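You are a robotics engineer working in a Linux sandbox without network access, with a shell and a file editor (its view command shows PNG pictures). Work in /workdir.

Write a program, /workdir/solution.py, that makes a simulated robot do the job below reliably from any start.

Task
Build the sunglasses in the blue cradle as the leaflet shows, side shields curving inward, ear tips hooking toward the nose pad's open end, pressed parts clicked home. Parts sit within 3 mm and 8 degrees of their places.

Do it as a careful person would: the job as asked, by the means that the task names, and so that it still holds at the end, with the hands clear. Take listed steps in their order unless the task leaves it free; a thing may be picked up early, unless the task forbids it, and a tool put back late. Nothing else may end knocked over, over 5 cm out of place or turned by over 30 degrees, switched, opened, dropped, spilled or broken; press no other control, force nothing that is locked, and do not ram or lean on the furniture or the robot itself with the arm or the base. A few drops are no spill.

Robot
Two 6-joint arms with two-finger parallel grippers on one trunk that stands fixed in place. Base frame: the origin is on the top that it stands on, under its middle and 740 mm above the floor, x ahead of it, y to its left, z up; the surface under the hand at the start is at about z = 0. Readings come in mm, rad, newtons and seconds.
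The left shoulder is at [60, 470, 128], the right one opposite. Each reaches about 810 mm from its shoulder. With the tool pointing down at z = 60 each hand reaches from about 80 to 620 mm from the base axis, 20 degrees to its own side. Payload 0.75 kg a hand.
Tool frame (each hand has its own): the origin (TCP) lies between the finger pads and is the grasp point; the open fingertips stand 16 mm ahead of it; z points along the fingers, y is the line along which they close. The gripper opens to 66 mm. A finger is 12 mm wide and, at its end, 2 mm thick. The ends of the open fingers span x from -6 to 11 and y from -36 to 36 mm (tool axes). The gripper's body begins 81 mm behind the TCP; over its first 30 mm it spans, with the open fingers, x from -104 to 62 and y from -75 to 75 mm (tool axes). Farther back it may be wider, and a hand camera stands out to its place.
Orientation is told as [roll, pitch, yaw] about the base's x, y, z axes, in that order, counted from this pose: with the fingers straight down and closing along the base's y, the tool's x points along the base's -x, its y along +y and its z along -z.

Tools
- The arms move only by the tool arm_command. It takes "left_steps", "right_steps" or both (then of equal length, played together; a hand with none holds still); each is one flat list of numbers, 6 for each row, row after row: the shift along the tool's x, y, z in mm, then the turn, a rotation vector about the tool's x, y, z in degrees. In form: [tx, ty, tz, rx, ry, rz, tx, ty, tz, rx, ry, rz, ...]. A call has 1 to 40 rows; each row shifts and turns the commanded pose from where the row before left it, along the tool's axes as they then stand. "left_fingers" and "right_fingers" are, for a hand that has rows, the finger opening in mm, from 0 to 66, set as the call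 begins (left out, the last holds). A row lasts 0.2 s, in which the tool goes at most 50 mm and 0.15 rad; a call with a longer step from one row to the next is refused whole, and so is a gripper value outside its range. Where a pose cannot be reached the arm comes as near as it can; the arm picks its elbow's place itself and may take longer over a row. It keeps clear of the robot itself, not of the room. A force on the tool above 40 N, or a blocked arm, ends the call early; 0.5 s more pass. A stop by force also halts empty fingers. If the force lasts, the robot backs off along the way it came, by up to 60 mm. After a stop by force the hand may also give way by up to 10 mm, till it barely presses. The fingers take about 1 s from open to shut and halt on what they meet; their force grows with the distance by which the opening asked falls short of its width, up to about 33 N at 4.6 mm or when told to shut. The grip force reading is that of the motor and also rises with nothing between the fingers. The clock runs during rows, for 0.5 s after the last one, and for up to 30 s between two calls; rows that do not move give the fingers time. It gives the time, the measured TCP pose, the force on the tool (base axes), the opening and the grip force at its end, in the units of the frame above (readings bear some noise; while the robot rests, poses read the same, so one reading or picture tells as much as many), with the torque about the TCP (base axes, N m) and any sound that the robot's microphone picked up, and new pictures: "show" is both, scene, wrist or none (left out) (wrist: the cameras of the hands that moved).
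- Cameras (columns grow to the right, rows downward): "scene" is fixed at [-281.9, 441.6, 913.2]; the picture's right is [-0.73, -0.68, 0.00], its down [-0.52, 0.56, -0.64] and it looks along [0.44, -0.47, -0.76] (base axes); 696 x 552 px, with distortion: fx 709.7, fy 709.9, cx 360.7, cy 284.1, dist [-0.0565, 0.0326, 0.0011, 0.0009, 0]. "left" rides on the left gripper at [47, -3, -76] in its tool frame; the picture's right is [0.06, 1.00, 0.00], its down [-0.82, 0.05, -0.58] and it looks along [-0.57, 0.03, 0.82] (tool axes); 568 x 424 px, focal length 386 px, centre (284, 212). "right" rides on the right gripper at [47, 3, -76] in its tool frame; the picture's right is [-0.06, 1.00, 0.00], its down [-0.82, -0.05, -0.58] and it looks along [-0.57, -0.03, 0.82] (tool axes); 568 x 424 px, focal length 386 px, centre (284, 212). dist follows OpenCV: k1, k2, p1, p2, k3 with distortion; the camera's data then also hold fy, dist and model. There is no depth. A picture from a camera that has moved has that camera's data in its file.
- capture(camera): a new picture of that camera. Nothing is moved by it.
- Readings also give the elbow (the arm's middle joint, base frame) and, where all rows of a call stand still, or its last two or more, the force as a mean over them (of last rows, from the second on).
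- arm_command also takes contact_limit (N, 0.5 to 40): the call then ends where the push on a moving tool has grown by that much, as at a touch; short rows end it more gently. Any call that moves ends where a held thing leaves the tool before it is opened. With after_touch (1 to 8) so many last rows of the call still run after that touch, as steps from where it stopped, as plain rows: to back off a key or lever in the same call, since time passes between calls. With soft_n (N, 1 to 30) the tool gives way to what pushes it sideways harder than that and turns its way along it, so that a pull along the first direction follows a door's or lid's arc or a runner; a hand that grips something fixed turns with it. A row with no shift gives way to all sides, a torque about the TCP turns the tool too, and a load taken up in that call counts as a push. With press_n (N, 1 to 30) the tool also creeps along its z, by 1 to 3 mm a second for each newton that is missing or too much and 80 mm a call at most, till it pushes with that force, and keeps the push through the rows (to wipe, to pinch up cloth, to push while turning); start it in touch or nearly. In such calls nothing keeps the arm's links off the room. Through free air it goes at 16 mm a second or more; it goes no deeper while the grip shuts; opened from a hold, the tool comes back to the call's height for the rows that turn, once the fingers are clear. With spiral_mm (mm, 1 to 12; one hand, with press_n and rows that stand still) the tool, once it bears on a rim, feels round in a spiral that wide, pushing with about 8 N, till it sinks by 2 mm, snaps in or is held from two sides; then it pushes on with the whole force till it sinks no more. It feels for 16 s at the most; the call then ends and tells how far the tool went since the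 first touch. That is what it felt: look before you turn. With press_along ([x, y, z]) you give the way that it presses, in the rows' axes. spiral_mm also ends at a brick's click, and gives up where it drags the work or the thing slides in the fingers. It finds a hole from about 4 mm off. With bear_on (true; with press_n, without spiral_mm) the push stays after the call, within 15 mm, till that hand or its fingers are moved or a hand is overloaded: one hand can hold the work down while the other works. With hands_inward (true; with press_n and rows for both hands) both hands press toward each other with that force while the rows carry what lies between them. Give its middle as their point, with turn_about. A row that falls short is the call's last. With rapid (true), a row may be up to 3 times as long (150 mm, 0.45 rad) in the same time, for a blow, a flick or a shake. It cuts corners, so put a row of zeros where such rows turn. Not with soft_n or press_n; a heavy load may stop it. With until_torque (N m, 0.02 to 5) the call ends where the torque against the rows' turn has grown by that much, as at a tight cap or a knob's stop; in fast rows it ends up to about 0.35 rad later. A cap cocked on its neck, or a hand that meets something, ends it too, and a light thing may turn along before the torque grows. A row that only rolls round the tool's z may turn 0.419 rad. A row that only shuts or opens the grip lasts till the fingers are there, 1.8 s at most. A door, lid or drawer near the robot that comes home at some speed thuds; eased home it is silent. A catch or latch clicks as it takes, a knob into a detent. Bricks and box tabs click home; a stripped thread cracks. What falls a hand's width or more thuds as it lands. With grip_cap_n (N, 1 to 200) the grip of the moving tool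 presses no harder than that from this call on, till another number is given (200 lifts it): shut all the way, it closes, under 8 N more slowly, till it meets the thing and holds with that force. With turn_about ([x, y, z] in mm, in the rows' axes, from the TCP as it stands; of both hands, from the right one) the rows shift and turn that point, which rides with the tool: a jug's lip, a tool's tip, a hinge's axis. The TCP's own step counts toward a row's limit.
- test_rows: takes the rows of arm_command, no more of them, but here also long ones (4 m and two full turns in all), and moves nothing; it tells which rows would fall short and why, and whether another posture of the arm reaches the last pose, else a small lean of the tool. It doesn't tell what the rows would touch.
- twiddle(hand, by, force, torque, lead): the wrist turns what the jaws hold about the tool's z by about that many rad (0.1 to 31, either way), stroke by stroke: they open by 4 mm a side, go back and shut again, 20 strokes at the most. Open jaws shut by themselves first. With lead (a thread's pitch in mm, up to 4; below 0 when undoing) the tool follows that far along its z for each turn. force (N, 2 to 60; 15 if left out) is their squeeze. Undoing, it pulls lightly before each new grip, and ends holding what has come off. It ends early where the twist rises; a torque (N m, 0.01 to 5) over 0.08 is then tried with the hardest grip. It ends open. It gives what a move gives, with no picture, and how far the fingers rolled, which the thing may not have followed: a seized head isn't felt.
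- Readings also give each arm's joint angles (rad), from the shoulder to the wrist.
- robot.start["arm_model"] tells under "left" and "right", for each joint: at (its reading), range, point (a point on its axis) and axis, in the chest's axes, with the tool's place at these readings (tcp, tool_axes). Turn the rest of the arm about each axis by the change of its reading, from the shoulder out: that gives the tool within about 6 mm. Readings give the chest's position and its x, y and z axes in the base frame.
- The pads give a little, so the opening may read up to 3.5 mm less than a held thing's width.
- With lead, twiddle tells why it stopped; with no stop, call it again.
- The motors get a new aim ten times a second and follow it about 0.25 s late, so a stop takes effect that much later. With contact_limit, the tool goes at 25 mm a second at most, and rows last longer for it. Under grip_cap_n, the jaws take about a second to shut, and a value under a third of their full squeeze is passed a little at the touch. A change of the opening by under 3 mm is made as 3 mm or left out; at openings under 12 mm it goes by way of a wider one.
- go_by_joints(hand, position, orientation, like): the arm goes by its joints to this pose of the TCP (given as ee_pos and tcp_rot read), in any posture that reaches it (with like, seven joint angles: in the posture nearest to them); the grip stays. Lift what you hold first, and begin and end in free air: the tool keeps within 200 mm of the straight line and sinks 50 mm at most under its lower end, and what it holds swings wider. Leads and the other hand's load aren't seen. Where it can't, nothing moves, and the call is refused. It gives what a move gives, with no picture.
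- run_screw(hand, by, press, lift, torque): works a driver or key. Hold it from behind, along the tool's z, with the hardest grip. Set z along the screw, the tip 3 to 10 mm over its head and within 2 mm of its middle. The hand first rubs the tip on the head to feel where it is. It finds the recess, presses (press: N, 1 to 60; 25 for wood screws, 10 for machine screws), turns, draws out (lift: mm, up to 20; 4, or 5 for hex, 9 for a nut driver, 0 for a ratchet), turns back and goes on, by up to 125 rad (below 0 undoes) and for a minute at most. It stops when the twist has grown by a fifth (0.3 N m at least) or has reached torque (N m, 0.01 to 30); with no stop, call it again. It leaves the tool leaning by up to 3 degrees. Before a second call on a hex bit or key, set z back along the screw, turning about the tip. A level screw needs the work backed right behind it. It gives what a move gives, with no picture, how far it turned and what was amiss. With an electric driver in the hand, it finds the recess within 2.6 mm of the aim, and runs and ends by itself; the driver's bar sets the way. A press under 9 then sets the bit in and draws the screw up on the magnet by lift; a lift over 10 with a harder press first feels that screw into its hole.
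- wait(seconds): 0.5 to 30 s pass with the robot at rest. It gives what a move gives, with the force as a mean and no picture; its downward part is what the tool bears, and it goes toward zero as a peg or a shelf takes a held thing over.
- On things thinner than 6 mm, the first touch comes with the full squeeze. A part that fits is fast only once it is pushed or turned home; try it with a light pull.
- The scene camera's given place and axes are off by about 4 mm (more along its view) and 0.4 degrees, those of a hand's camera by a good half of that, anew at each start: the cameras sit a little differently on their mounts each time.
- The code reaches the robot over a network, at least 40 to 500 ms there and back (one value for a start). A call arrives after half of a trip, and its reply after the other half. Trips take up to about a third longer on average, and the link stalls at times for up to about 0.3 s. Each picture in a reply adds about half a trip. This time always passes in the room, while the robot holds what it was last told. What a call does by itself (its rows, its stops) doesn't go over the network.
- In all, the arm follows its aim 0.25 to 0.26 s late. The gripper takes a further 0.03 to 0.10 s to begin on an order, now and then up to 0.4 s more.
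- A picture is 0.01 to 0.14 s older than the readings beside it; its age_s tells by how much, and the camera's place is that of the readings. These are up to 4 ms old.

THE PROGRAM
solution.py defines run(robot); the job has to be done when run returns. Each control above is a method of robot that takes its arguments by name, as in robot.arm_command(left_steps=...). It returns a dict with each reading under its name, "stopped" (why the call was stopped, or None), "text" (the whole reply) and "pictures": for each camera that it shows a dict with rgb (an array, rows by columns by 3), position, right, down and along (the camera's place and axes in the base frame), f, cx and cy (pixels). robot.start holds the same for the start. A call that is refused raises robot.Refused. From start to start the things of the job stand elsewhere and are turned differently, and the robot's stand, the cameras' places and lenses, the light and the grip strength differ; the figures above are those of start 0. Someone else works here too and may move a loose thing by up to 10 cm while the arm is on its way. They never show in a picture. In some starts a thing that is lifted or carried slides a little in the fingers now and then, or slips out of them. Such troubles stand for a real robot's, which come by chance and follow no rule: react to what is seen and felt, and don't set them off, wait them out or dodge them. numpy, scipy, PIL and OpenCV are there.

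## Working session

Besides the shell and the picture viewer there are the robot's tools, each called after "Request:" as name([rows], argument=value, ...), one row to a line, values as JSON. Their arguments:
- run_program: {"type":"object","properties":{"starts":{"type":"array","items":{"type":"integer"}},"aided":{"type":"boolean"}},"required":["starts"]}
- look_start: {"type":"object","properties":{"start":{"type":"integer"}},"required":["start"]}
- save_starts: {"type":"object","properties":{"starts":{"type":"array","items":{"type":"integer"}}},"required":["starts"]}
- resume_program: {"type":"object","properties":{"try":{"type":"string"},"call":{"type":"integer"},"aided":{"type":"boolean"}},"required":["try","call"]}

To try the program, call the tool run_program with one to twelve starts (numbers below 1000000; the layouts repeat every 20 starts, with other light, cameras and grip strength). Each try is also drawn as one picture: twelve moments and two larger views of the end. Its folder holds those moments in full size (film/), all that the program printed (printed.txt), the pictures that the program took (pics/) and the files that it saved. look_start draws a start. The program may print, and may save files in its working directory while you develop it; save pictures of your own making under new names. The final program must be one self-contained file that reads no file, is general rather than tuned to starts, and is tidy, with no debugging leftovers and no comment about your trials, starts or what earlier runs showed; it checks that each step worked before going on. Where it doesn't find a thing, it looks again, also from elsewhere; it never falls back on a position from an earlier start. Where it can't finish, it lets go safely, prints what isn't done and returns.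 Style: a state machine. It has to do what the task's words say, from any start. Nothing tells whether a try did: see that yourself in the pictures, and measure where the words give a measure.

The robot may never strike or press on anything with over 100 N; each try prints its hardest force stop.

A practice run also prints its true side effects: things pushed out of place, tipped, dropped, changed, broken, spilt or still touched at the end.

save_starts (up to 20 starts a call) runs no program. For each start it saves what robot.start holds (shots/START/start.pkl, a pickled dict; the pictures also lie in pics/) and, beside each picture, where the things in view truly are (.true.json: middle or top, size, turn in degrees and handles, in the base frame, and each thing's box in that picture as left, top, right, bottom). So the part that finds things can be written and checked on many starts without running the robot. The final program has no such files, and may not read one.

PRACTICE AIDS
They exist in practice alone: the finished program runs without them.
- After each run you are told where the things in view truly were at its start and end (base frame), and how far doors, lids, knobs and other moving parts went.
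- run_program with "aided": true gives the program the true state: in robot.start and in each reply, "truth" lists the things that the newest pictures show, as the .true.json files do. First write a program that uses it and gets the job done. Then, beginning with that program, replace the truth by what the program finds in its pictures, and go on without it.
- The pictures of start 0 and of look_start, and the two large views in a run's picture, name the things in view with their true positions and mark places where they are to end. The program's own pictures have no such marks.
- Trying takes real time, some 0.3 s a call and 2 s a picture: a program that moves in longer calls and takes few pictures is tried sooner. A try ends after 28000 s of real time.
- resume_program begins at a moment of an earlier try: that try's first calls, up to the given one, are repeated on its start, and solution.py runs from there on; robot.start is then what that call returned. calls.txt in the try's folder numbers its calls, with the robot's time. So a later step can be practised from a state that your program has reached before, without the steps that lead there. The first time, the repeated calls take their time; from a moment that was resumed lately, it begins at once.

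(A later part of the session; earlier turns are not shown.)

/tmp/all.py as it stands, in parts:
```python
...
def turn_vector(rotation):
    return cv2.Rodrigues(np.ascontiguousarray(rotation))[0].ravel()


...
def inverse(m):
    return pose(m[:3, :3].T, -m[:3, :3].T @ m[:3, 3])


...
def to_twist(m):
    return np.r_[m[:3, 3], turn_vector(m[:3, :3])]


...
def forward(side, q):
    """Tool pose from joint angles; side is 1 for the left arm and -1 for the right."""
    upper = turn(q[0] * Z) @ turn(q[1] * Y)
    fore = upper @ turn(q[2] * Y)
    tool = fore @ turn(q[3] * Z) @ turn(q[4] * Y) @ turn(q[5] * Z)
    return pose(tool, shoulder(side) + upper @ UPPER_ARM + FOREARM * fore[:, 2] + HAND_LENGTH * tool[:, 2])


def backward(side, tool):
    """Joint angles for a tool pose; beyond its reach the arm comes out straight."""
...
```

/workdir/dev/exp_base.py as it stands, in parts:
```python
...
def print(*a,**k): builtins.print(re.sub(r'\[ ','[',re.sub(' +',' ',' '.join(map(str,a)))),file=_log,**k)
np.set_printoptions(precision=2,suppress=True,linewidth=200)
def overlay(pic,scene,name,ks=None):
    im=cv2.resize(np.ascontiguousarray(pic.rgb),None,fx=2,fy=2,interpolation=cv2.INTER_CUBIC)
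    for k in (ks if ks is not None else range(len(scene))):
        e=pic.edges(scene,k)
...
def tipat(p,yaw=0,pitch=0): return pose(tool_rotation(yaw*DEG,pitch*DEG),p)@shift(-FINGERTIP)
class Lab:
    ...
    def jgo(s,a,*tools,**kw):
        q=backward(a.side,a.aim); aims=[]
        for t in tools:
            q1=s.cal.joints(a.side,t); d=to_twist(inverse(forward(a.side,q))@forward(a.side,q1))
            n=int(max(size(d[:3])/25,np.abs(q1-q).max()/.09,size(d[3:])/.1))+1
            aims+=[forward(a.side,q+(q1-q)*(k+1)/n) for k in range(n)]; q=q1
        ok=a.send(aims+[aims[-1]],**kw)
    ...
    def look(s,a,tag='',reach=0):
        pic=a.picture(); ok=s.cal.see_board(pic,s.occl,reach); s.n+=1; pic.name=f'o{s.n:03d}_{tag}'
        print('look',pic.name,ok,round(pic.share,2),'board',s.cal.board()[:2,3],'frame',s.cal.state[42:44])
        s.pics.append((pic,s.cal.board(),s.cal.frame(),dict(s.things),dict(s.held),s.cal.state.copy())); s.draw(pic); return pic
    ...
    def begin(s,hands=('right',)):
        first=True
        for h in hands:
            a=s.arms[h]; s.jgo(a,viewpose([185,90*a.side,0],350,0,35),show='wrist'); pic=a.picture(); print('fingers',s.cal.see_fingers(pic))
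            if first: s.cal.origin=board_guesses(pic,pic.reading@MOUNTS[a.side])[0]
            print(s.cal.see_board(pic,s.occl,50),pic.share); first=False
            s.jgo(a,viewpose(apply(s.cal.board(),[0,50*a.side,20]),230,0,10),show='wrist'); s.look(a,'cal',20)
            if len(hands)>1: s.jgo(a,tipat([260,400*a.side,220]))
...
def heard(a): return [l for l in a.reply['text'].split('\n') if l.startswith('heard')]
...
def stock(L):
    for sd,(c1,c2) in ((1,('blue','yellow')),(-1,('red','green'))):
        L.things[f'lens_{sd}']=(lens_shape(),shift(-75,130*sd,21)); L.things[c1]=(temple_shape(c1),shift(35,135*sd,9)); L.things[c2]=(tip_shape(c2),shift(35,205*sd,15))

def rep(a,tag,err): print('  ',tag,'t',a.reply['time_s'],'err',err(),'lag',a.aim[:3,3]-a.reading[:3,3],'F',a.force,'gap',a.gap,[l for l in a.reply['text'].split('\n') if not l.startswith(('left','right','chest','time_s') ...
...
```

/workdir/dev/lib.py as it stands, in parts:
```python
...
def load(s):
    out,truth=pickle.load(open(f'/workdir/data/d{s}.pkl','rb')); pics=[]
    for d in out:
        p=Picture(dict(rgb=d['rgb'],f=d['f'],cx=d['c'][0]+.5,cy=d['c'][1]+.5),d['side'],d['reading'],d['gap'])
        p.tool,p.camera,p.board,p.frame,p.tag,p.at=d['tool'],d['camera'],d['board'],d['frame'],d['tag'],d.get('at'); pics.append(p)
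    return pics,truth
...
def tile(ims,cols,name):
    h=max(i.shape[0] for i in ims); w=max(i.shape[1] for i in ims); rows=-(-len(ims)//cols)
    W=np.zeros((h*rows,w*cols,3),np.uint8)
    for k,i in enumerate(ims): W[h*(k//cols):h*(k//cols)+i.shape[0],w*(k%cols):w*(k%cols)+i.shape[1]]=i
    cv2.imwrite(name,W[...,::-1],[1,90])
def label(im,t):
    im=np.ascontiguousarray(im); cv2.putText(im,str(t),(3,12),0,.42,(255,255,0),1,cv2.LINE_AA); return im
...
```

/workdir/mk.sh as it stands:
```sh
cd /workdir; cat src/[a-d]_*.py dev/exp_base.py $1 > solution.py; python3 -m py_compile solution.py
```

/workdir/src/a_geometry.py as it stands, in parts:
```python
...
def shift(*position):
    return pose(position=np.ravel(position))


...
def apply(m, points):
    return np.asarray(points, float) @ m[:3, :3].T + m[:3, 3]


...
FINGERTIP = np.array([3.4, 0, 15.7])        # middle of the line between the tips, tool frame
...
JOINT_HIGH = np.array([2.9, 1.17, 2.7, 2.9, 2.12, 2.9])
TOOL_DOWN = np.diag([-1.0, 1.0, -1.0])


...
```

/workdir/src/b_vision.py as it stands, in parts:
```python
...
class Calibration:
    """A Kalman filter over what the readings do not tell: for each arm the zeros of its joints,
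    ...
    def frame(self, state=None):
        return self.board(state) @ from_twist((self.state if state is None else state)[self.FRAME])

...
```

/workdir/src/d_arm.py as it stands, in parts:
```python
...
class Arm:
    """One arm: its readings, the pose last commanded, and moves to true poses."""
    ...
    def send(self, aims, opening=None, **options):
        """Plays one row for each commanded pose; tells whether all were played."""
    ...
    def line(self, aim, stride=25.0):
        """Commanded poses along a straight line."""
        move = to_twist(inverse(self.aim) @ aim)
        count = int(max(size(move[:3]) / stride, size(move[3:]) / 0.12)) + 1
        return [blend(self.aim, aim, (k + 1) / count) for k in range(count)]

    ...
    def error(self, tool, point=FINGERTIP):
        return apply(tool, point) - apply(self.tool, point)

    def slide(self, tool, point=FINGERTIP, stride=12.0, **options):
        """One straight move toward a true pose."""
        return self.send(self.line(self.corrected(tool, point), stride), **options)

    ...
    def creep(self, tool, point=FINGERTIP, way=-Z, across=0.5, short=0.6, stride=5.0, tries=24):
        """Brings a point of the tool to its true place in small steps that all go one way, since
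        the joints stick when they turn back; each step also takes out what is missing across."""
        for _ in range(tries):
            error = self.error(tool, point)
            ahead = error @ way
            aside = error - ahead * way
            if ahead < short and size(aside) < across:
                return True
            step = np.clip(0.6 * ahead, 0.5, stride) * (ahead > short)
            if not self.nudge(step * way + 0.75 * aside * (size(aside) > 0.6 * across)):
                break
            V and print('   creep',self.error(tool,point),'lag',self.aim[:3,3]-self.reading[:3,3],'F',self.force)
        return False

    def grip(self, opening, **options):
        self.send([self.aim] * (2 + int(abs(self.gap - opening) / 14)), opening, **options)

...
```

```bash
cd /workdir && cat > dev/t_stiff.py <<'EOF'
exec(open('/workdir/dev/lib.py').read())
R=pickle.load(open(sys.argv[1],'rb'))
def jac(side,q):
    T=forward(side,q); J=np.zeros((6,6))
    for i in range(6):
        T1=forward(side,q+1e-5*np.eye(6)[i]); J[:3,i]=(T1[:3,3]-T[:3,3])/1e-5; J[3:,i]=turn_vector(T1[:3,:3]@T[:3,:3].T)/1e-5
    return J
D=[];P=[];inp=False
for r in R:
    if isinstance(r,str): inp=r=='press'; continue
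    side,aim,rd,qq,F,T,t=r; q=backward(side,rd); dq=backward(side,aim)-q; J=jac(side,q)
    tau=J.T@np.r_[F,T*1000]/1000
    D.append((side,*dq,*tau,inp,t))
D=np.array(D)
np.set_printoptions(precision=3,suppress=True,linewidth=200)
for side in (-1,1):
    d=D[D[:,0]==side]
    for i in range(6):
        x,y=d[:,1+i],d[:,7+i]; A=np.c_[x,np.ones(len(x))]; c=np.linalg.lstsq(A,y,rcond=None)[0]
        dx,dy=np.diff(x),np.diff(y); m=d[1:,13]>0
        print(side,i,'K %.1f off %.2f res %.2f'%(c[0],c[1],(y-A@c).std()),'range dq',x.min().round(3),x.max().round(3),'diffK %.1f'%((dx[m]@dy[m])/(dx[m]@dx[m]+1e-12)))
print(D[D[:,13]>0][:28,1:13])
EOF
python3 dev/t_stiff.py runs/020_start0/rec.pkl; cut -c1-150 runs/020_start0/log.txt | sed -n 8,36p
```

```text
-1 0 K 45.0 off -0.26 res 0.38 range dq -0.005 0.012 diffK 21.7
-1 1 K -307.1 off 1.93 res 1.42 range dq -0.004 0.04 diffK -377.3
-1 2 K -258.9 off -1.08 res 2.20 range dq -0.018 0.012 diffK -214.3
-1 3 K -2.3 off -0.10 res 0.16 range dq -0.021 0.01 diffK 35.4
-1 4 K -26.4 off 0.55 res 1.26 range dq -0.019 0.016 diffK -61.9
-1 5 K -0.0 off 0.00 res 0.00 range dq -0.009 0.009 diffK 0.0
1 0 K -34.9 off 0.01 res 0.30 range dq -0.003 0.009 diffK 216.4
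1 1 K -371.3 off -2.17 res 1.73 range dq -0.008 0.026 diffK -327.8
1 2 K -329.9 off -0.56 res 1.79 range dq -0.02 0.018 diffK -178.0
1 3 K 3.6 off 0.04 res 0.11 range dq -0.03 -0.001 diffK -14.1
1 4 K 53.6 off 0.24 res 1.30 range dq -0.015 0.013 diffK -13.5
1 5 K -0.0 off 0.00 res 0.00 range dq 0.001 0.02 diffK -0.0
[[  0.001   0.013  -0.003   0.007  -0.003  -0.004  -0.16   -1.779   1.94   -0.016   2.145   0.   ]
 [  0.      0.014  -0.      0.007  -0.007  -0.004  -0.667  -1.947   2.025  -0.212   2.284   0.   ]
 [  0.001   0.017   0.      0.007  -0.008  -0.003  -0.403  -2.759   1.592  -0.129   2.308   0.   ]
 [ -0.      0.02    0.002   0.008  -0.01   -0.004  -0.257  -4.329   0.666  -0.113   2.3     0.   ]
 [  0.001   0.02    0.006   0.006  -0.012   0.      0.058  -5.42   -1.512  -0.065   1.185   0.   ]
 [  0.001   0.024   0.006   0.006  -0.011   0.001  -0.076  -6.825  -3.194  -0.179   0.561   0.   ]
 [ -0.      0.027   0.006   0.007  -0.013  -0.001   0.015  -7.208  -3.726  -0.164   0.335   0.   ]
 [  0.      0.03    0.007   0.006  -0.014  -0.001   0.203  -8.871  -5.223  -0.148  -0.055  -0.   ]
 [  0.      0.033   0.007   0.007  -0.012  -0.001   0.287  -9.191  -4.975  -0.113   0.243   0.   ]
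 [  0.      0.035   0.009   0.006  -0.015  -0.001  -0.527 -10.127  -4.463  -0.414   1.005   0.   ]
 [ -0.      0.038   0.01    0.007  -0.015  -0.001   0.149 -11.309  -6.134  -0.219   0.275   0.   ]
 [ -0.      0.04    0.012   0.007  -0.019  -0.     -0.284 -11.999  -5.162  -0.359   1.26    0.   ]
 [ -0.      0.039   0.009   0.007  -0.012  -0.     -0.301 -12.116  -7.199  -0.426  -0.153   0.   ]
 [ -0.      0.036   0.008   0.007  -0.009  -0.001  -0.338  -8.406  -1.88   -0.249   2.119   0.   ]
 [ -0.      0.034   0.006   0.007  -0.005  -0.001  -0.322  -7.753  -4.059  -0.305   0.295   0.   ]
 [ -0.      0.032   0.004   0.007   0.     -0.001   0.145  -7.895  -4.018  -0.127   0.373   0.   ]
 [ -0.      0.029   0.003   0.007   0.003  -0.001  -0.187  -5.266  -0.473  -0.125   1.83    0.   ]
 [ -0.      0.026   0.002   0.007   0.007  -0.002   0.218  -5.139  -1.924  -0.015   0.736   0.   ]
 [ -0.      0.024   0.001   0.008   0.011  -0.004  -0.093  -2.969   0.143  -0.053   1.324   0.   ]
 [ -0.      0.021  -0.001   0.008   0.012  -0.007  -0.469  -2.018  -0.044  -0.195   0.807   0.   ]
 [  0.      0.018   0.      0.008   0.009  -0.006  -0.364  -1.849   1.081  -0.12    1.545   0.   ]
 [ -0.      0.016  -0.002   0.009   0.01   -0.008  -0.009  -0.697   1.608   0.042   1.441   0.   ]
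 [  0.      0.013  -0.003   0.008   0.009  -0.008   0.019  -1.023  -0.221  -0.007   0.268   0.   ]
 [ -0.      0.011  -0.006   0.008   0.009  -0.007  -0.624  -0.041   1.47   -0.196   1.08    0.   ]
 [ -0.001   0.008  -0.006   0.01    0.005  -0.009  -0.442   1.212   3.583  -0.047   2.067  -0.   ]
 [ -0.001   0.005  -0.006   0.009   0.003  -0.008  -0.51    1.301   3.362  -0.082   1.873   0.   ]
 [ -0.002   0.     -0.013  -0.019   0.002   0.004  -0.029   0.928   4.833  -0.023   3.531   0.   ]
 [ -0.002   0.001  -0.009  -0.019  -0.003   0.004   0.106  -1.338   2.5     0.033   2.638   0.   ]]
 p t 41.1 err [0.14 -0.03 0. ] lag [-1.51 0.59 -5.11] F [-2.5 -10.4 6.1] gap 0.0 [] 
 p t 42.0 err [0.14 -0.23 0. ] lag [-1.51 0.39 -6.61] F [-1.6 -11.3 6.6] gap 0.0 [] 
 p t 43.0 err [0.02 -0.37 0.1 ] lag [-1.61 0.29 -8.01] F [-2.2 -11.3 8.4] gap 0.0 [] 
 p t 44.0 err [-0.03 -0.87 -0.08] lag [-1.61 -0.21 -9.71] F [-2.5 -11.2 11.8] gap 0.0 [] 
 p t 44.9 err [-0.55 -1.94 -0. ] lag [-2.11 -1.21 -11.11] F [-1.7 -5.7 13. ] gap 0.0 [] 
 p t 45.9 err [-0.7 -2.49 0. ] lag [-2.21 -1.71 -12.61] F [-0.6 -2.8 15.4] gap 0.0 [] 
 p t 46.9 err [-0.24 -2.8 -0.09] lag [-1.71 -2.01 -14.21] F [-0.5 -1.7 16. ] gap 0.0 [] 
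 p t 47.8 err [-0.36 -3.35 -0.1 ] lag [-1.81 -2.51 -15.71] F [-0.4 0.2 19.2] gap 0.0 [] 
 p t 48.8 err [-0.74 -3.9 0.02] lag [-2.11 -3.01 -17.11] F [-1. -1.3 20.2] gap 0.0 [] 
 p t 49.7 err [-0.75 -4.11 0.02] lag [-2.11 -3.21 -18.61] F [-0.3 -5.4 23. ] gap 0.0 [] 
 p t 50.7 err [-0.92 -4.95 -0.06] lag [-2.21 -4.01 -20.21] F [-0.8 -1.7 24.8] gap 0.0 [] 
 p t 51.7 err [-0.92 -5.05 -0.06] lag [-2.21 -4.11 -21.71] F [-1.2 -6.7 27.3] gap 0.0 [] 
 u t 52.6 err [-0.94 -5.18 -0.07] lag [-2.21 -4.21 -20.21] F [0.7 0.1 26.1] gap 0.0 [] 
 u t 53.6 err [-0.94 -5.28 -0.07] lag [-2.21 -4.31 -18.71] F [-2.2 -10.8 20.4] gap 0.0 [] 
 u t 54.6 err [-0.94 -5.28 -0.07] lag [-2.21 -4.31 -17.21] F [0.2 -1.9 17.1] gap 0.0 [] 
 u t 55.5 err [-0.95 -5.3 -0.07] lag [-2.21 -4.31 -15.71] F [-0.9 -2.1 17.5] gap 0.0 [] 
 u t 56.5 err [-0.94 -5.28 -0.07] lag [-2.21 -4.31 -14.21] F [-2.1 -9.2 13.3] gap 0.0 [] 
 u t 57.5 err [-0.94 -5.28 -0.07] lag [-2.21 -4.31 -12.71] F [-1.5 -3.7 11.9] gap 0.0 [] 
 u t 58.4 err [-1.04 -5.29 -0.07] lag [-2.31 -4.31 -11.21] F [-1.6 -6.6 7.8] gap 0.0 [] 
 u t 59.4 err [-0.92 -4.96 -0.06] lag [-2.21 -4.01 -9.71] F [-0.1 -4.2 5.2] gap 0.0 [] 
 u t 60.4 err [-0.92 -3.99 -0.18] lag [-2.31 -3.11 -8.31] F [-1.3 -7.7 5.6] gap 0.0 [] 
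 u t 61.3 err [-0.49 -3.34 -0.17] lag [-1.91 -2.51 -6.81] F [-1.9 -7. 3. ] gap 0.0 [] 
 u t 62.3 err [-0.42 -2.5 -0.09] lag [-1.91 -1.71 -5.21] F [-0.4 -1.3 2.5] gap 0.0 [] 
 u t 63.3 err [0.14 -1.32 0.01] lag [-1.41 -0.61 -3.61] F [-0.1 -5.5 1.2] gap 0.0 [] 
 u t 64.2 err [0.41 -0.21 0.03] lag [-1.21 0.39 -2.11] F [-1.8 -10.2 -0.5] gap 0.0 [] 
 u t 65.2 err [0.59 0.65 -0.19] lag [-1.11 1.19 -0.81] F [-1.4 -9.3 -0.9] gap 0.0 [] 
look o004_x True 0.9 board [191.41 -28. ] frame [0.36 0.38]
 p t 88.7 err [-0.15 0.52 0.06] lag [-3.83 -4.22 3.46] F [-3.9 17.3 1.3] gap 0.0 [] 
 p t 89.6 err [-0.15 0.72 0.07] lag [-3.83 -4.02 1.96] F [-2.7 13.1 4.9] gap 0.0 [] 
```

```bash
cd /workdir && python3 - <<'EOF'
s=open('src/a_geometry.py').read()
s=s.replace('''TOOL_DOWN = np.diag([-1.0, 1.0, -1.0])
''','''JOINT_STIFFNESS = 1000 * np.array([340, 340, 340, 100, 100, 100])       # N mm / rad
TOOL_DOWN = np.diag([-1.0, 1.0, -1.0])
''')
open('src/a_geometry.py','w').write(s)
s=open('src/d_arm.py').read()
s=s.replace("""            V and print('   creep',self.error(tool,point),'lag',self.aim[:3,3]-self.reading[:3,3],'F',self.force)
""","")
s=s.replace('''    def grip(self''','''    def give(self, point):
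        """How the joints' springs bend for each mm that a point of the tool is commanded down against
        a stop, and the newtons that this pushes with. Bent in any other way they also push sideways."""
        joints, here = backward(self.side, self.reading), apply(self.reading, point)
        sinks = np.array([here[2] - apply(forward(self.side, joints + step), point)[2]
                          for step in 1e-4 * np.eye(6)]) / 1e-4
        bend = sinks / JOINT_STIFFNESS
        return bend / (sinks @ bend), 1 / (sinks @ bend)

    def push(self, tool, point, force, stride=1.5):
        """Lowers a point of the tool toward its true place, until it is there, something clicks, or it
        bears down with so many newtons. Gives the commanded pose that takes the load off again."""
        trail, blocked = apply(self.aim, point)[2] - apply(self.reading, point)[2], 0.0
        free = self.aim
        for _ in range(90):
            error, (bend, stiffness) = self.error(tool, point), self.give(point)
            if error[2] > -0.3 or blocked * stiffness > force:
                break
            loaded = blocked * stiffness > 3
            step = min(stride, 4 / stiffness + 0.4) if not loaded else min(3 / stiffness, 2.0)
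            free = shift(*(0.5 * error[:2] * (blocked < 1)), -step * (not loaded)) @ free
            played = self.send([forward(self.side, backward(self.side, free) + bend * (blocked + step * loaded))])
            behind = trail - (apply(self.aim, point)[2] - apply(self.reading, point)[2])
            free = shift(0, 0, max(behind, 0) - blocked - step * loaded) @ free
            blocked = max(behind, 0)
            V and print('   push',self.error(tool,point),'load %.1f'%(blocked*stiffness),'F',self.force,'gap',self.gap,heard(self),self.reply['stopped'] or '')
            if not played or heard(self):
                break
        return free

    def grip(self''')
open('src/d_arm.py','w').write(s)
EOF
cat > dev/e9.py <<'EOF'
V=1
def run(robot):
    L=Lab(robot); stock(L); L.begin(('right','left')); cal=L.cal
    for a,p,yaw,pitch in ((L.arms['right'],[-20,0,17],0,0),(L.arms['left'],[-20,0,17],90,15),(L.arms['left'],[30,105,9],0,0)[:1]+([-20,105,9],0,0)):
        t=lambda z:shift(0,0,z)@cal.frame()@tipat(p,yaw,pitch); a.grip(0); L.jgo(a,t(120),t(40)); a.slide(t(25)); L.look(a,'x'); a.creep(t(8))
        free=a.push(t(-5),FINGERTIP,24); a.send(a.line(free,3)); rep(a,'u',lambda:a.error(t(0)))
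        L.jgo(a,t(120),tipat([260,400*a.side,220]))
EOF
sh mk.sh dev/e9.py
```

```text
(no output)
```

Request:
run_program(starts=[0], aided=true)

```text
start 0: the program ran to its end; ended at 150 s after 95 calls; force stops 0; side effects: none; picture: runs/021_start0/film.png
truly, at the start (base frame, mm): black side shield middle [132.0, 35.0, 20.0], turned 50.0 degrees; black side shield middle [261.0, 64.0, 20.0], turned 47.0 degrees; brown lens middle [120.0, 100.0, 23.0], turned -90.0 degrees; red temple arm middle [230.0, -163.0, 59.0], turned -90.0 degrees; yellow ear tip middle [222.0, 175.0, 39.0], turned -90.0 degrees; brown lens middle [120.0, -160.0, 23.0], turned -90.0 degrees; blue temple arm middle [230.0, 107.0, 59.0], turned -90.0 degrees; green ear tip middle [222.0, -235.0, 39.0], turned -90.0 degrees; orange nose pad middle [265.0, 193.0, 14.0], turned -91.0 degrees; white frame front middle [195.0, -30.0, 24.0], turned -90.0 degrees; sunglasses board middle [175.0, -30.0, 17.0], turned -90.0 degrees; sunglasses leaflet middle [514.0, -69.0, 133.0], turned -79.0 degrees
truly, at the end (base frame, mm): black side shield middle [132.0, 35.0, 20.0], turned 50.0 degrees; black side shield middle [261.0, 64.0, 20.0], turned 47.0 degrees; brown lens middle [120.0, 100.0, 23.0], turned -90.0 degrees; red temple arm middle [230.0, -163.0, 59.0], turned -90.0 degrees; yellow ear tip middle [222.0, 175.0, 39.0], turned -90.0 degrees; brown lens middle [120.0, -160.0, 23.0], turned -90.0 degrees; blue temple arm middle [230.0, 107.0, 59.0], turned -90.0 degrees; green ear tip middle [222.0, -235.0, 39.0], turned -90.0 degrees; orange nose pad middle [265.0, 193.0, 14.0], turned -91.0 degrees; white frame front middle [195.0, -30.0,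 24.0], turned -90.0 degrees; sunglasses leaflet middle [514.0, -69.0, 133.0], turned -79.0 degrees; sunglasses board middle [175.0, -30.0, 17.0], turned -90.0 degrees
```

```bash
cd /workdir && cut -c1-150 runs/021_start0/log.txt | sed -n 7,90p
```

```text
look o003_x True 0.88 board [192.46 -27.49] frame [-0.14 0.01]
 push [-0.31 0.69 -10.87] load 0.0 F [-0.4 -1.9 4.7] gap 0.0 [] 
 push [-0.43 0.43 -8.38] load 0.0 F [-1.5 -4.4 2.8] gap 0.0 [] 
 push [-0.68 -0.4 -6.89] load 0.0 F [-0.6 -1. 3.9] gap 0.0 [] 
 push [-0.83 -0.84 -5.8 ] load 0.0 F [0.9 0.6 5.1] gap 0.0 [] 
 push [-0.84 -0.84 -5.5 ] load 0.5 F [0.6 5.3 9. ] gap 0.0 [] 
 push [-0.88 -0.83 -5.47] load 2.3 F [1.9 5.5 10.7] gap 0.0 [] 
 push [-0.9 -0.88 -5.48] load 4.1 F [0.8 4. 13.5] gap 0.0 [] 
 push [-0.87 -0.84 -5.47] load 6.4 F [3.4 8.2 13. ] gap 0.0 [] 
 push [-0.87 -0.84 -5.57] load 8.8 F [1.2 2.5 11.4] gap 0.0 [] 
 push [-0.87 -0.84 -5.57] load 11.2 F [0.6 2.2 12.6] gap 0.0 [] 
 push [-0.79 -0.87 -5.58] load 13.5 F [-1. -1.8 12.3] gap 0.0 [] 
 push [-0.87 -0.84 -5.57] load 15.8 F [0.9 3. 16.3] gap 0.0 [] 
 push [-0.82 -0.78 -5.52] load 18.0 F [-0.3 -5.9 17.8] gap 0.0 [] 
 push [-0.82 -0.78 -5.52] load 20.4 F [0.3 1. 21.4] gap 0.0 [] 
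 push [-0.82 -0.78 -5.52] load 22.7 F [1.2 2.6 25.8] gap 0.0 [] 
 push [-0.82 -0.78 -5.52] load 25.0 F [-0.2 -2.8 27. ] gap 0.0 [] 
 u t 55.3 err [-0.82 -0.88 -0.52] lag [-2.61 -2.84 -6.43] F [-1.6 -9. 3.4] gap 0.0 [] 
look o004_x True 0.85 board [190.31 -27.99] frame [0.14 0. ]
 push [-0.09 0.81 -8.02] load 0.9 F [-1.3 11.7 0.8] gap 0.0 [] 
 push [-0.09 1.11 -7.62] load 1.8 F [-1.3 7. 3.2] gap 0.0 [] 
 push [0.01 1.24 -6.72] load 2.4 F [-2.4 9.4 1.7] gap 0.0 [] 
 push [0.01 1.34 -6.72] load 3.7 F [-2.5 9.4 4.7] gap 0.0 [] 
 push [0.04 1.71 -6.63] load 5.3 F [-1. 4.2 6.6] gap 0.0 [] 
 push [0.06 1.68 -6.63] load 7.0 F [-1.3 1.4 7.8] gap 0.0 [] 
 push [0.15 1.65 -6.63] load 8.7 F [-2.7 10.2 8.7] gap 0.0 [] 
 push [0.15 1.75 -6.63] load 10.4 F [-1.8 7.5 9.3] gap 0.0 [] 
 push [0.15 1.75 -6.63] load 12.1 F [-1.8 8.3 10.1] gap 0.0 [] 
 push [0.24 1.75 -6.63] load 13.8 F [-0.4 1.9 14.3] gap 0.0 [] 
 push [0.21 1.73 -6.63] load 15.5 F [-0.7 5.6 13.9] gap 0.0 [] 
 push [0.11 2.03 -6.62] load 17.2 F [-0.8 4.7 18.1] gap 0.0 [] 
 push [0.17 1.95 -6.63] load 18.9 F [-2.2 5. 16.1] gap 0.0 [] 
 push [0.23 2.01 -6.63] load 20.5 F [0. 2.4 17.8] gap 0.0 [] 
 push [0.23 2.01 -6.63] load 22.2 F [-0.9 3.2 18.9] gap 0.0 [] 
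 push [0.33 2.01 -6.63] load 23.9 F [0.7 -4.5 22.9] gap 0.0 [] 
 push [0.28 2.02 -6.63] load 25.5 F [-1.1 2.5 23. ] gap 0.0 [] 
 u t 106.5 err [-0.35 2.61 -1.83] lag [-1.85 -2.67 3.87] F [0.5 -3.2 4.6] gap 0.0 [] 
look o005_x True 0.98 board [191.54 -28.49] frame [0.25 0.27]
 push [-0. 0.16 -11.94] load 2.0 F [-1. 4.6 3.1] gap 0.0 [] 
 push [0.39 -0.03 -11.37] load 3.2 F [-1.4 2.3 3.6] gap 0.0 [] 
 push [-0.15 0.11 -9.47] load 3.4 F [-0.5 -1.1 5.1] gap 0.0 [] 
 push [-0.44 0.29 -7.67] load 3.7 F [0.7 -2.1 4.1] gap 0.0 [] 
 push [-0.21 -0.2 -5.62] load 3.5 F [-2.5 7. 3.7] gap 0.0 [] 
 push [-0.21 -0.1 -5.62] load 6.4 F [-2. 3.9 9. ] gap 0.0 [] 
 push [-0.21 -0.1 -5.52] load 9.1 F [-0.1 -1. 11.8] gap 0.0 [] 
 push [-0.21 -0.1 -5.52] load 11.9 F [0.2 -2.5 15.3] gap 0.0 [] 
 push [-0.13 -0.05 -5.51] load 14.7 F [0.7 -3.3 15.8] gap 0.0 [] 
 push [-0.14 -0.02 -5.49] load 17.4 F [0.9 -5.7 18.5] gap 0.0 [] 
 push [-0.05 -0.02 -5.49] load 20.2 F [0.6 -3.5 20.5] gap 0.0 [] 
 push [-0.05 -0.02 -5.49] load 22.9 F [-1.1 3. 19.7] gap 0.0 [] 
 push [-0.05 0.08 -5.49] load 25.7 F [0.3 -1.6 25.5] gap 0.0 [] 
 u t 144.5 err [-0.39 -0.02 -0.58] lag [-1.32 -2.62 2. ] F [0. -0.3 5.8] gap 0.0 [] 
```

```bash
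cd /workdir && cat > dev/e10.py <<'EOF'
def run(robot):
    cal=Calibration(); rng=np.random.default_rng(1); out=[]
    for h in ('right','left'):
        a=Arm(robot,h,cal); L=Lab(robot); L.cal=cal
        for p in ([200,-30*a.side,120],[230,200*a.side,60]):
            L.jgo(a,tipat(p)); q0=backward(a.side,a.aim)
            seq=[1]*8+[-1]*16+[1]*16+[-1]*8
            for d in seq:
                q0=q0+d*np.array([.001,.0012,.0015,.0035,.0025,.003])
                a.send([forward(a.side,q0)]); out.append((a.side,p[0],q0,backward(a.side,a.reading)))
            for d in [1,1,-1,-1,1,-1,1,-1,-1,1]:
                q0=q0+d*np.array([.001,.0012,.0015,.0035,.0025,.003])*14
                a.send([forward(a.side,q0)]); out.append((a.side,p[0],q0,backward(a.side,a.reading)))
        L.jgo(a,tipat([260,400*a.side,220]))
    pickle.dump(out,open('rec.pkl','wb'))
EOF
sh mk.sh dev/e10.py; cat dev/plot.py
```

```text
import numpy as np,cv2
def plot(series,out,w=1500,h=260):
    ims=[]
    for name,ys in series:
        im=np.full((h,w,3),255,np.uint8); lo=min(np.min(y) for y in ys); hi=max(np.max(y) for y in ys)+1e-9
        f=lambda v:int(h-10-(v-lo)/(hi-lo)*(h-20))
        st=10**np.floor(np.log10(hi-lo)); st=st/2 if (hi-lo)/st<3 else st
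        for g in np.arange(np.ceil(lo/st)*st,hi,st): cv2.line(im,(0,f(g)),(w,f(g)),(220,220,220)); cv2.putText(im,f'{g:.3g}',(0,f(g)),0,.4,(0,0,0))
        for y,c in zip(ys,[(200,0,0),(0,0,220),(0,150,0),(150,0,150)]):
            P=np.array([(30+k*(w-40)/(len(y)-1),f(v)) for k,v in enumerate(y)],np.int32); cv2.polylines(im,[P],False,c,1,cv2.LINE_AA)
            for p in P: cv2.circle(im,tuple(int(v) for v in p),2,c,-1)
        cv2.putText(im,name,(40,15),0,.5,(0,0,0)); ims.append(im)
    cv2.imwrite(out,np.vstack(ims))
```

Request:
run_program(starts=[0,21], aided=true)

```text
start 0: the program ran to its end; ended at 249 s after 238 calls; force stops 2, the hardest at 42 N; side effects: none; picture: runs/022_start0/film.png
truly, at the start (base frame, mm): black side shield middle [132.0, 35.0, 20.0], turned 50.0 degrees; black side shield middle [261.0, 64.0, 20.0], turned 47.0 degrees; brown lens middle [120.0, 100.0, 23.0], turned -90.0 degrees; red temple arm middle [230.0, -163.0, 59.0], turned -90.0 degrees; yellow ear tip middle [222.0, 175.0, 39.0], turned -90.0 degrees; brown lens middle [120.0, -160.0, 23.0], turned -90.0 degrees; blue temple arm middle [230.0, 107.0, 59.0], turned -90.0 degrees; green ear tip middle [222.0, -235.0, 39.0], turned -90.0 degrees; orange nose pad middle [265.0, 193.0, 14.0], turned -91.0 degrees; white frame front middle [195.0, -30.0, 24.0], turned -90.0 degrees; sunglasses board middle [175.0, -30.0, 17.0], turned -90.0 degrees; sunglasses leaflet middle [514.0, -69.0, 133.0], turned -79.0 degrees
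truly, at the end (base frame, mm): black side shield middle [140.0, 101.0, 20.0], turned 50.0 degrees; black side shield middle [268.0, 130.0, 20.0], turned 47.0 degrees; brown lens middle [127.0, 165.0, 23.0], turned -89.0 degrees; red temple arm middle [239.0, -103.0, 59.0], turned -89.0 degrees; yellow ear tip middle [229.0, 240.0, 39.0], turned -90.0 degrees; brown lens middle [130.0, -95.0, 23.0], turned -89.0 degrees; blue temple arm middle [237.0, 174.0, 59.0], turned -89.0 degrees; green ear tip middle [232.0, -170.0, 39.0], turned -90.0 degrees; orange nose pad middle [271.0, 259.0, 14.0], turned -91.0 degrees; white frame front middle [204.0, 35.0, 24.0], turned -89.0 degrees; sunglasses board middle [183.0, 35.0, 17.0], turned -89.0 degrees; sunglasses leaflet middle [514.0, -69.0, 133.0], turned -79.0 degrees

start 21: the program ran to its end; ended at 289 s after 238 calls; force stops 2, the hardest at 45 N; side effects: none; picture: runs/022_start21/film.png
truly, at the start (base frame, mm): black side shield middle [263.0, -40.0, 20.0], turned 22.0 degrees; black side shield middle [103.0, -93.0, 20.0], turned 42.0 degrees; red temple arm middle [230.0, -163.0, 59.0], turned -90.0 degrees; yellow ear tip middle [222.0, 175.0, 39.0], turned -90.0 degrees; brown lens middle [120.0, -160.0, 23.0], turned -90.0 degrees; blue temple arm middle [230.0, 107.0, 59.0], turned -90.0 degrees; green ear tip middle [222.0, -235.0, 39.0], turned -90.0 degrees; orange nose pad middle [75.0, 155.0, 14.0], turned -133.0 degrees; white frame front middle [195.0, -30.0, 24.0], turned -90.0 degrees; sunglasses board middle [175.0, -30.0, 17.0], turned -90.0 degrees; sunglasses leaflet middle [474.0, -151.0, 133.0], turned -106.0 degrees
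truly, at the end (base frame, mm): black side shield middle [270.0, 22.0, 20.0], turned 23.0 degrees; black side shield middle [111.0, -32.0, 20.0], turned 43.0 degrees; red temple arm middle [238.0, -107.0, 59.0], turned -90.0 degrees; yellow ear tip middle [228.0, 236.0, 39.0], turned -89.0 degrees; brown lens middle [128.0, -99.0, 23.0], turned -90.0 degrees; blue temple arm middle [236.0, 166.0, 59.0], turned -90.0 degrees; green ear tip middle [230.0, -174.0, 39.0], turned -90.0 degrees; orange nose pad middle [82.0, 216.0, 14.0], turned -134.0 degrees; sunglasses leaflet middle [474.0, -151.0, 133.0], turned -106.0 degrees; white frame front middle [202.0, 31.0, 24.0], turned -90.0 degrees; sunglasses board middle [182.0, 31.0, 17.0], turned -90.0 degrees
```

```bash
cd /workdir && ls runs | tail -3; cat > dev/t_fr.py <<'EOF'
import pickle,numpy as np,cv2,sys,glob
W=np.full((8*120,6*260,3),255,np.uint8); r=0
for f in sorted(glob.glob('runs/02[23]_*/rec.pkl')):
    R=pickle.load(open(f,'rb'))
    for b in range(4):
        d=R[b*58:(b+1)*58]; c=np.array([x[2] for x in d]); q=np.array([x[3] for x in d]); lag=c-q
        for j in range(6):
            x0,y0=j*260,r*120+60; cv2.line(W,(x0,y0),(x0+250,y0),(200,200,200)); cv2.putText(W,'%d %d j%d'%(d[0][0],d[0][1],j),(x0,y0-48),0,.35,(0,0,0))
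            for k in (-2,-1,1,2): cv2.line(W,(x0,y0-k*20),(x0+250,y0-k*20),(235,235,235))
            for i in range(58):
                mv=q[i,j]-q[i-1,j] if i else 0
                cv2.circle(W,(x0+4*i+4,int(y0-lag[i,j]*2000)),2,(0,0,255) if mv>4e-4 else (255,0,0) if mv<-4e-4 else (0,160,0),-1)
        r+=1
cv2.imwrite('/tmp/fr.png',W)
EOF
python3 dev/t_fr.py
```

```text
021_start0
022_start0
022_start21
```

View /tmp/fr.png

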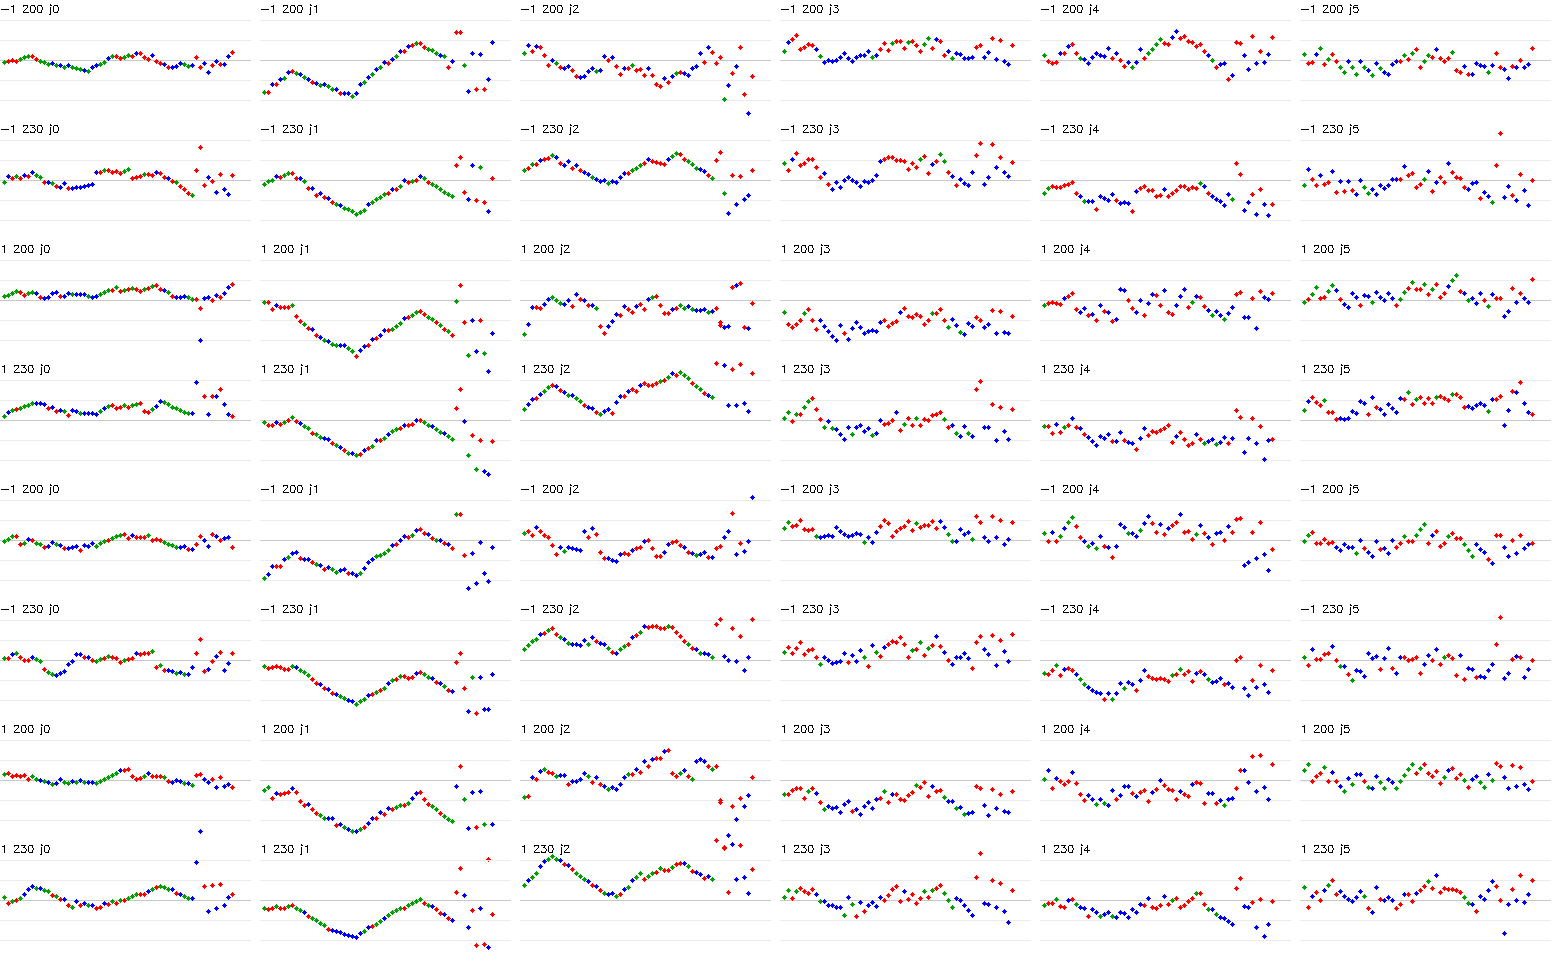

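```bash
cd /workdir && cat > dev/t_n.py <<'EOF'
exec(open('/workdir/dev/lib.py').read())
R=[r for r in pickle.load(open('runs/020_start0/rec.pkl','rb')) if not isinstance(r,str)]
np.set_printoptions(precision=4,suppress=True,linewidth=200)
print(R[3][3],backward(R[3][0],R[3][2]))
for side in (-1,1):
    D=[]
    for s,aim,rd,qq,F,T,t in R:
        if s!=side: continue
        q=backward(side,rd); D.append(np.r_[q,qq])
    D=np.array(D); idx=[0,1,3,4,5,6]
    d=D[:,:6]-D[:,6:][:,idx]*np.sign([np.corrcoef(D[:,k],D[:,6+i])[0,1] for k,i in enumerate(idx)])
    print(d.mean(0),d.std(0)); off=d.mean(0); sg=np.sign([np.corrcoef(D[:,k],D[:,6+i])[0,1] for k,i in enumerate(idx)]); print(sg)
    E=np.array([to_twist(inverse(forward(side,r[:6]))@forward(side,r[6:][idx]*sg+off)) for r in D]); print(E.std(0))
    if side<0: print(D[12:30,6:]); print(D[12:30,:6])
EOF
python3 dev/t_n.py
```

```text
[1.023 0.302 0.    1.185 0.536 1.951 1.155] [-1.0226  0.3024  1.1857 -0.535   1.9506 -1.1556]
[ 0.     -0.      0.0002 -0.0011 -0.0006  0.0015] [0.0006 0.0006 0.0009 0.0009 0.0009 0.0009]
[1. 1. 1. 1. 1. 1.]
[0.2663 0.1907 0.259  0.0008 0.0009 0.0008]
[[ 1.33   0.475  0.     1.562 -0.073  1.11   1.335]
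 [ 1.33   0.476  0.     1.562 -0.073  1.11   1.335]
 [ 1.33   0.478  0.     1.557 -0.073  1.112  1.335]
 [ 1.33   0.48   0.     1.557 -0.073  1.112  1.335]
 [ 1.332  0.48   0.     1.555 -0.073  1.112  1.335]
 [ 1.332  0.48   0.     1.555 -0.073  1.112  1.335]
 [ 1.332  0.48   0.     1.555 -0.073  1.11   1.335]
 [ 1.332  0.48   0.     1.555 -0.073  1.105  1.335]
 [ 1.332  0.48   0.     1.555 -0.073  1.103  1.335]
 [ 1.332  0.48   0.     1.555 -0.073  1.101  1.335]
 [ 1.332  0.48   0.     1.557 -0.073  1.096  1.335]
 [ 1.332  0.478  0.     1.557 -0.073  1.093  1.335]
 [ 1.332  0.478  0.     1.557 -0.073  1.091  1.335]
 [ 1.332  0.478  0.     1.557 -0.073  1.087  1.335]
 [ 1.332  0.478  0.     1.559 -0.073  1.086  1.335]
 [ 1.332  0.478  0.     1.559 -0.073  1.084  1.335]
 [ 1.332  0.478  0.     1.559 -0.073  1.084  1.335]
 [ 1.332  0.478  0.     1.559 -0.073  1.084  1.335]]
[[ 1.3307  0.4744  1.562  -0.074   1.1098  1.3365]
 [ 1.3313  0.4762  1.5624 -0.0746  1.1097  1.3374]
 [ 1.3312  0.4795  1.5564 -0.0745  1.1124  1.3372]
 [ 1.3313  0.48    1.5554 -0.0745  1.1128  1.3372]
 [ 1.3314  0.4806  1.5544 -0.0745  1.1132  1.3373]
 [ 1.331   0.48    1.5559 -0.074   1.1104  1.3367]
 [ 1.3319  0.4797  1.5557 -0.0757  1.1085  1.3383]
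 [ 1.3306  0.4814  1.553  -0.0738  1.1066  1.3341]
 [ 1.3306  0.4805  1.5546 -0.0738  1.1018  1.3342]
 [ 1.332   0.4795  1.5559 -0.0744  1.0994  1.3359]
 [ 1.3317  0.4794  1.5562 -0.0736  1.0964  1.3363]
 [ 1.3317  0.4786  1.558  -0.0748  1.091   1.3369]
 [ 1.3317  0.4786  1.5579 -0.0746  1.0901  1.3367]
 [ 1.3323  0.4782  1.5583 -0.0757  1.0857  1.3368]
 [ 1.3323  0.4785  1.5578 -0.0757  1.0859  1.3369]
 [ 1.3321  0.4777  1.5593 -0.0752  1.0833  1.3365]
 [ 1.3322  0.478   1.5588 -0.0752  1.0835  1.3365]
 [ 1.3322  0.478   1.5588 -0.0752  1.0835  1.3365]]
[-0.0004 -0.0002 -0.0004  0.0008  0.0005 -0.0012] [0.0006 0.0007 0.0012 0.001  0.0015 0.0013]
[-1.  1.  1. -1.  1. -1.]
[0.2796 0.2585 0.3956 0.001  0.0009 0.0011]
```

```bash
cd /workdir && cat dev/mont.py | head -20; ls shots/0 shots/0/pics; python3 - <<'EOF'
exec(open('/workdir/dev/lib.py').read())
ims=[]
for s in (1,2,7,8,12,15):
    st=pickle.load(open(f'shots/{s}/start.pkl','rb')); ims.append(label(cv2.resize(st['pictures']['scene']['rgb'],(400,300),interpolation=cv2.INTER_AREA),s))
    pics,truth=load(s)
    for p in [p for p in pics if p.tag in('s0',)]+[p for p in pics if p.tag=='s1'][:1]: ims.append(cv2.resize(p.rgb[::-1,::-1],(400,300),interpolation=cv2.INTER_AREA))
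    if s in(2,8): print([t for t in truth if 'shield' in t['name'] or 'nose' in t['name']])
tile(ims,4,'/tmp/a.jpg'); print({k:v for k,v in st['pictures']['scene'].items() if k!='rgb'}); print(list(st))
EOF
cat dev/e5.py | cut -c1-260; cat dev/e7.py | cut -c1-220
```

```text
import sys
from PIL import Image, ImageDraw
# usage: mont.py out cols scale rot180 files...
out,cols,sc,rot=sys.argv[1],int(sys.argv[2]),float(sys.argv[3]),int(sys.argv[4])
ims=[]
for f in sys.argv[5:]:
    im=Image.open(f).convert('RGB')
    if rot: im=im.rotate(180)
    im=im.resize((int(im.width*sc),int(im.height*sc)),Image.BICUBIC)
    ImageDraw.Draw(im).text((4,4),f.split('/')[-1],fill=(255,255,0))
    ims.append(im)
w=max(i.width for i in ims);h=max(i.height for i in ims)
rows=(len(ims)+cols-1)//cols
W=Image.new('RGB',(w*cols,h*rows))
for k,i in enumerate(ims): W.paste(i,(w*(k%cols),h*(k//cols)))
W.save(out)
shots/0:
pics
start.pkl

shots/0/pics:
000_left.json
000_left.png
000_left.true.json
000_right.json
000_right.png
000_right.true.json
000_scene.json
000_scene.png
000_scene.true.json
[{'name': 'black side shield', 'centre': [90.0, 270.0, 20.0], 'size': [18.0, 49.0, 22.0], 'yaw': -45.0, 'tilt': 0, 'foot_top_z': [9.0, 31.0]}, {'name': 'black side shield', 'centre': [301.0, -198.0, 7.0], 'size': [18.0, 49.0, 22.0], 'yaw': -34.0, 'tilt': 118, 'foot_top_z': [-6.0, 20.0]}, {'name': 'orange nose pad', 'centre': [127.0, -159.0, 14.0], 'size': [22.0, 30.0, 11.0], 'yaw': 20.0, 'tilt': 2, 'foot_top_z': [8.0, 20.0]}]
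[{'name': 'black side shield', 'centre': [80.0, 178.0, 20.0], 'size': [18.0, 49.0, 22.0], 'yaw': -37.0, 'tilt': 0, 'foot_top_z': [9.0, 31.0]}, {'name': 'black side shield', 'centre': [187.0, 77.0, 20.0], 'size': [18.0, 49.0, 22.0], 'yaw': -86.0, 'tilt': 0, 'foot_top_z': [9.0, 31.0]}, {'name': 'orange nose pad', 'centre': [224.0, 231.0, 9.0], 'size': [22.0, 30.0, 11.0], 'yaw': -14.0, 'tilt': 90, 'foot_top_z': [-5.0, 22.0]}]
{'position': array([-296.8,  374.4,  853.6]), 'right': array([-0.51, -0.86,  0.  ]), 'down': array([-0.67,  0.4 , -0.62]), 'along': array([ 0.54, -0.32, -0.78]), 'f': 683.3, 'cx': 360.7, 'cy': 284.1, 'fy': 683.4, 'dist': array([-0.06,  0.03,  0.  ,  0.  ,  0.  ]), 'model': 'radial', 'age_s': 0.078}
['stopped', 'text', 'time_s', 'left_ee_pos', 'left_tcp_rot', 'left_force', 'left_wrist_torque', 'left_finger_gap', 'left_grasp_force', 'left_joint angles', 'left_elbow', 'right_ee_pos', 'right_tcp_rot', 'right_force', 'right_wrist_torque', 'right_finger_gap', 'right_grasp_force', 'right_joint angles', 'right_elbow', 'chest position', 'chest axes', 'pictures', 'arm_model']
def run(robot):
    L=Lab(robot); L.begin(('right','left')); a=L.arms['right']; b=L.arms['left']; cal=L.cal
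    L.things['red']=(temple_shape('red'),shift(35,-135,9)); L.things['green']=(tip_shape('green'),shift(35,-205,15))
    sh=nose_shape(); L.things['nose']=(sh,from_truth(L,robot,'nose',[132,35],sh))
    def show(a,b,key,C,poses,back):
        home=cal.board()@back@inverse(L.held[key][1])
        for k,(yaw,pitch) in enumerate(poses):
            R=turn(-a.side*pitch*DEG*X)@tool_rotation(yaw*DEG)
            L.jgo(a,pose(R,C)@shift(-L.held[key][1][:3,3]))
            if k==0: L.jgo(b,viewpose(C,260,-90*b.side,-60),opening=66); L.jgo(b,viewpose(C+[0,0,20],140,-90*b.side,-60))
            b.send([b.aim],show='wrist'); pic=b.picture(); pic.tool=b.tool; pic.camera=b.tool@cal.mount(b.side)
            cv2.imwrite(f's_{key}{k}.png',pic.rgb[::-1,::-1,::-1])
            pickle.dump((pic,a.tool,a.gap,L.held[key][1]),open(f's_{key}{k}.pkl','wb')) if 0 else pickle.dump(({k:v for k,v in vars(pic).items() if k!='smooth'},a.tool,a.gap,L.held[key][1]),open(f's_{key}{k}.pkl','wb'))
        L.jgo(b,viewpose(C,260,-90*b.side,-60),tipat([260,400*b.side,220]))
        L.jgo(a,shift(60,0,160)@home)
        L.jgo(a,shift(60,0,60)@home,shift(60,0,-5)@home); a.grip(30); L.held.pop(key); a.slide(shift(0,0,120)@a.tool)
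    C=np.array([220.,0,230])
    #pick(L,a,'green',tipat([0,0,12],180),26,[1,1,.2,.02,.02,.05]); show(a,b,'green',C,[(180,0),(90,0),(180,50),(90,50)],shift(35,-205,15))
    pick(L,a,'red',tipat([0,0,50]),24,[2,2,.2,.04,.04,.03]); show(a,b,'red',C,[(0,0),(90,0),(0,50)],shift(35,-135,9))
    M=L.things['nose'][1]; L.jgo(a,tipat([260,-400,220]))
    pick(L,b,'nose',tipat([0,0,5]),30,[2,2,.2,.02,.02,.1]); show(b,a,'nose',C,[(0,0),(-90,0),(0,55),(-90,55)],M)
    L.save()
def run(robot):
    L=Lab(robot); cal=L.cal; out=[]; truth={}
    def snap(a,tag,search):
        pic=a.picture()
        for t in a.reply.get('truth',[]): truth[(t['name'],round(t['centre'][0]/8),round(t['centre'][1]/8))]=t
        if tag=='s0':
            f=cal.see_fingers(pic)
            if not out: cal.origin=board_guesses(pic,pic.reading@MOUNTS[a.side])[0]
            if not f: print('FINGERS FAILED')
        ok=cal.see_board(pic,L.occl,search); print(a.name,tag,ok,round(pic.share,2),end='; ')
        out.append(dict(tag=tag,side=a.side,rgb=pic.rgb,f=pic.focal,c=pic.centre,reading=pic.reading,gap=pic.gap,tool=pic.tool,camera=pic.camera,board=cal.board(),frame=cal.frame(),ok=ok))
    for t in robot.start['truth']: truth[(t['name'],round(t['centre'][0]/8),round(t['centre'][1]/8))]=t
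    L.say=lambda a,t:None
    L.jgo(L.arms['right'],tipat([260,-330,240]))
    for h in ('left','right'):
        a=L.arms[h]
        L.jgo(a,viewpose([185,90*a.side,0],350,0,35),show='wrist'); snap(a,'s0',50)
        L.jgo(a,viewpose([185,270*a.side,0],350,0,35),show='wrist'); snap(a,'s1',30)
        for t in list(truth.values()):
            if ('shield' in t['name'] or 'nose' in t['name']) and t['centre'][1]*a.side>=0:
                c=np.array(t['centre']); base=np.degrees(np.arctan2(c[1]-470*a.side,c[0]-60))
                for k,(dy,p) in enumerate(((60*a.side,12),(-35*a.side,0))):
                    T=viewpose(c,250,base+dy,p)
                    L.jgo(a,T,show='wrist'); snap(a,t['name'].split()[-1]+str(k),20); out[-1]['at']=c
        L.jgo(a,tipat([260,400*a.side,240]))
    pickle.dump((out,list(truth.values())),open('data.pkl','wb'))
```

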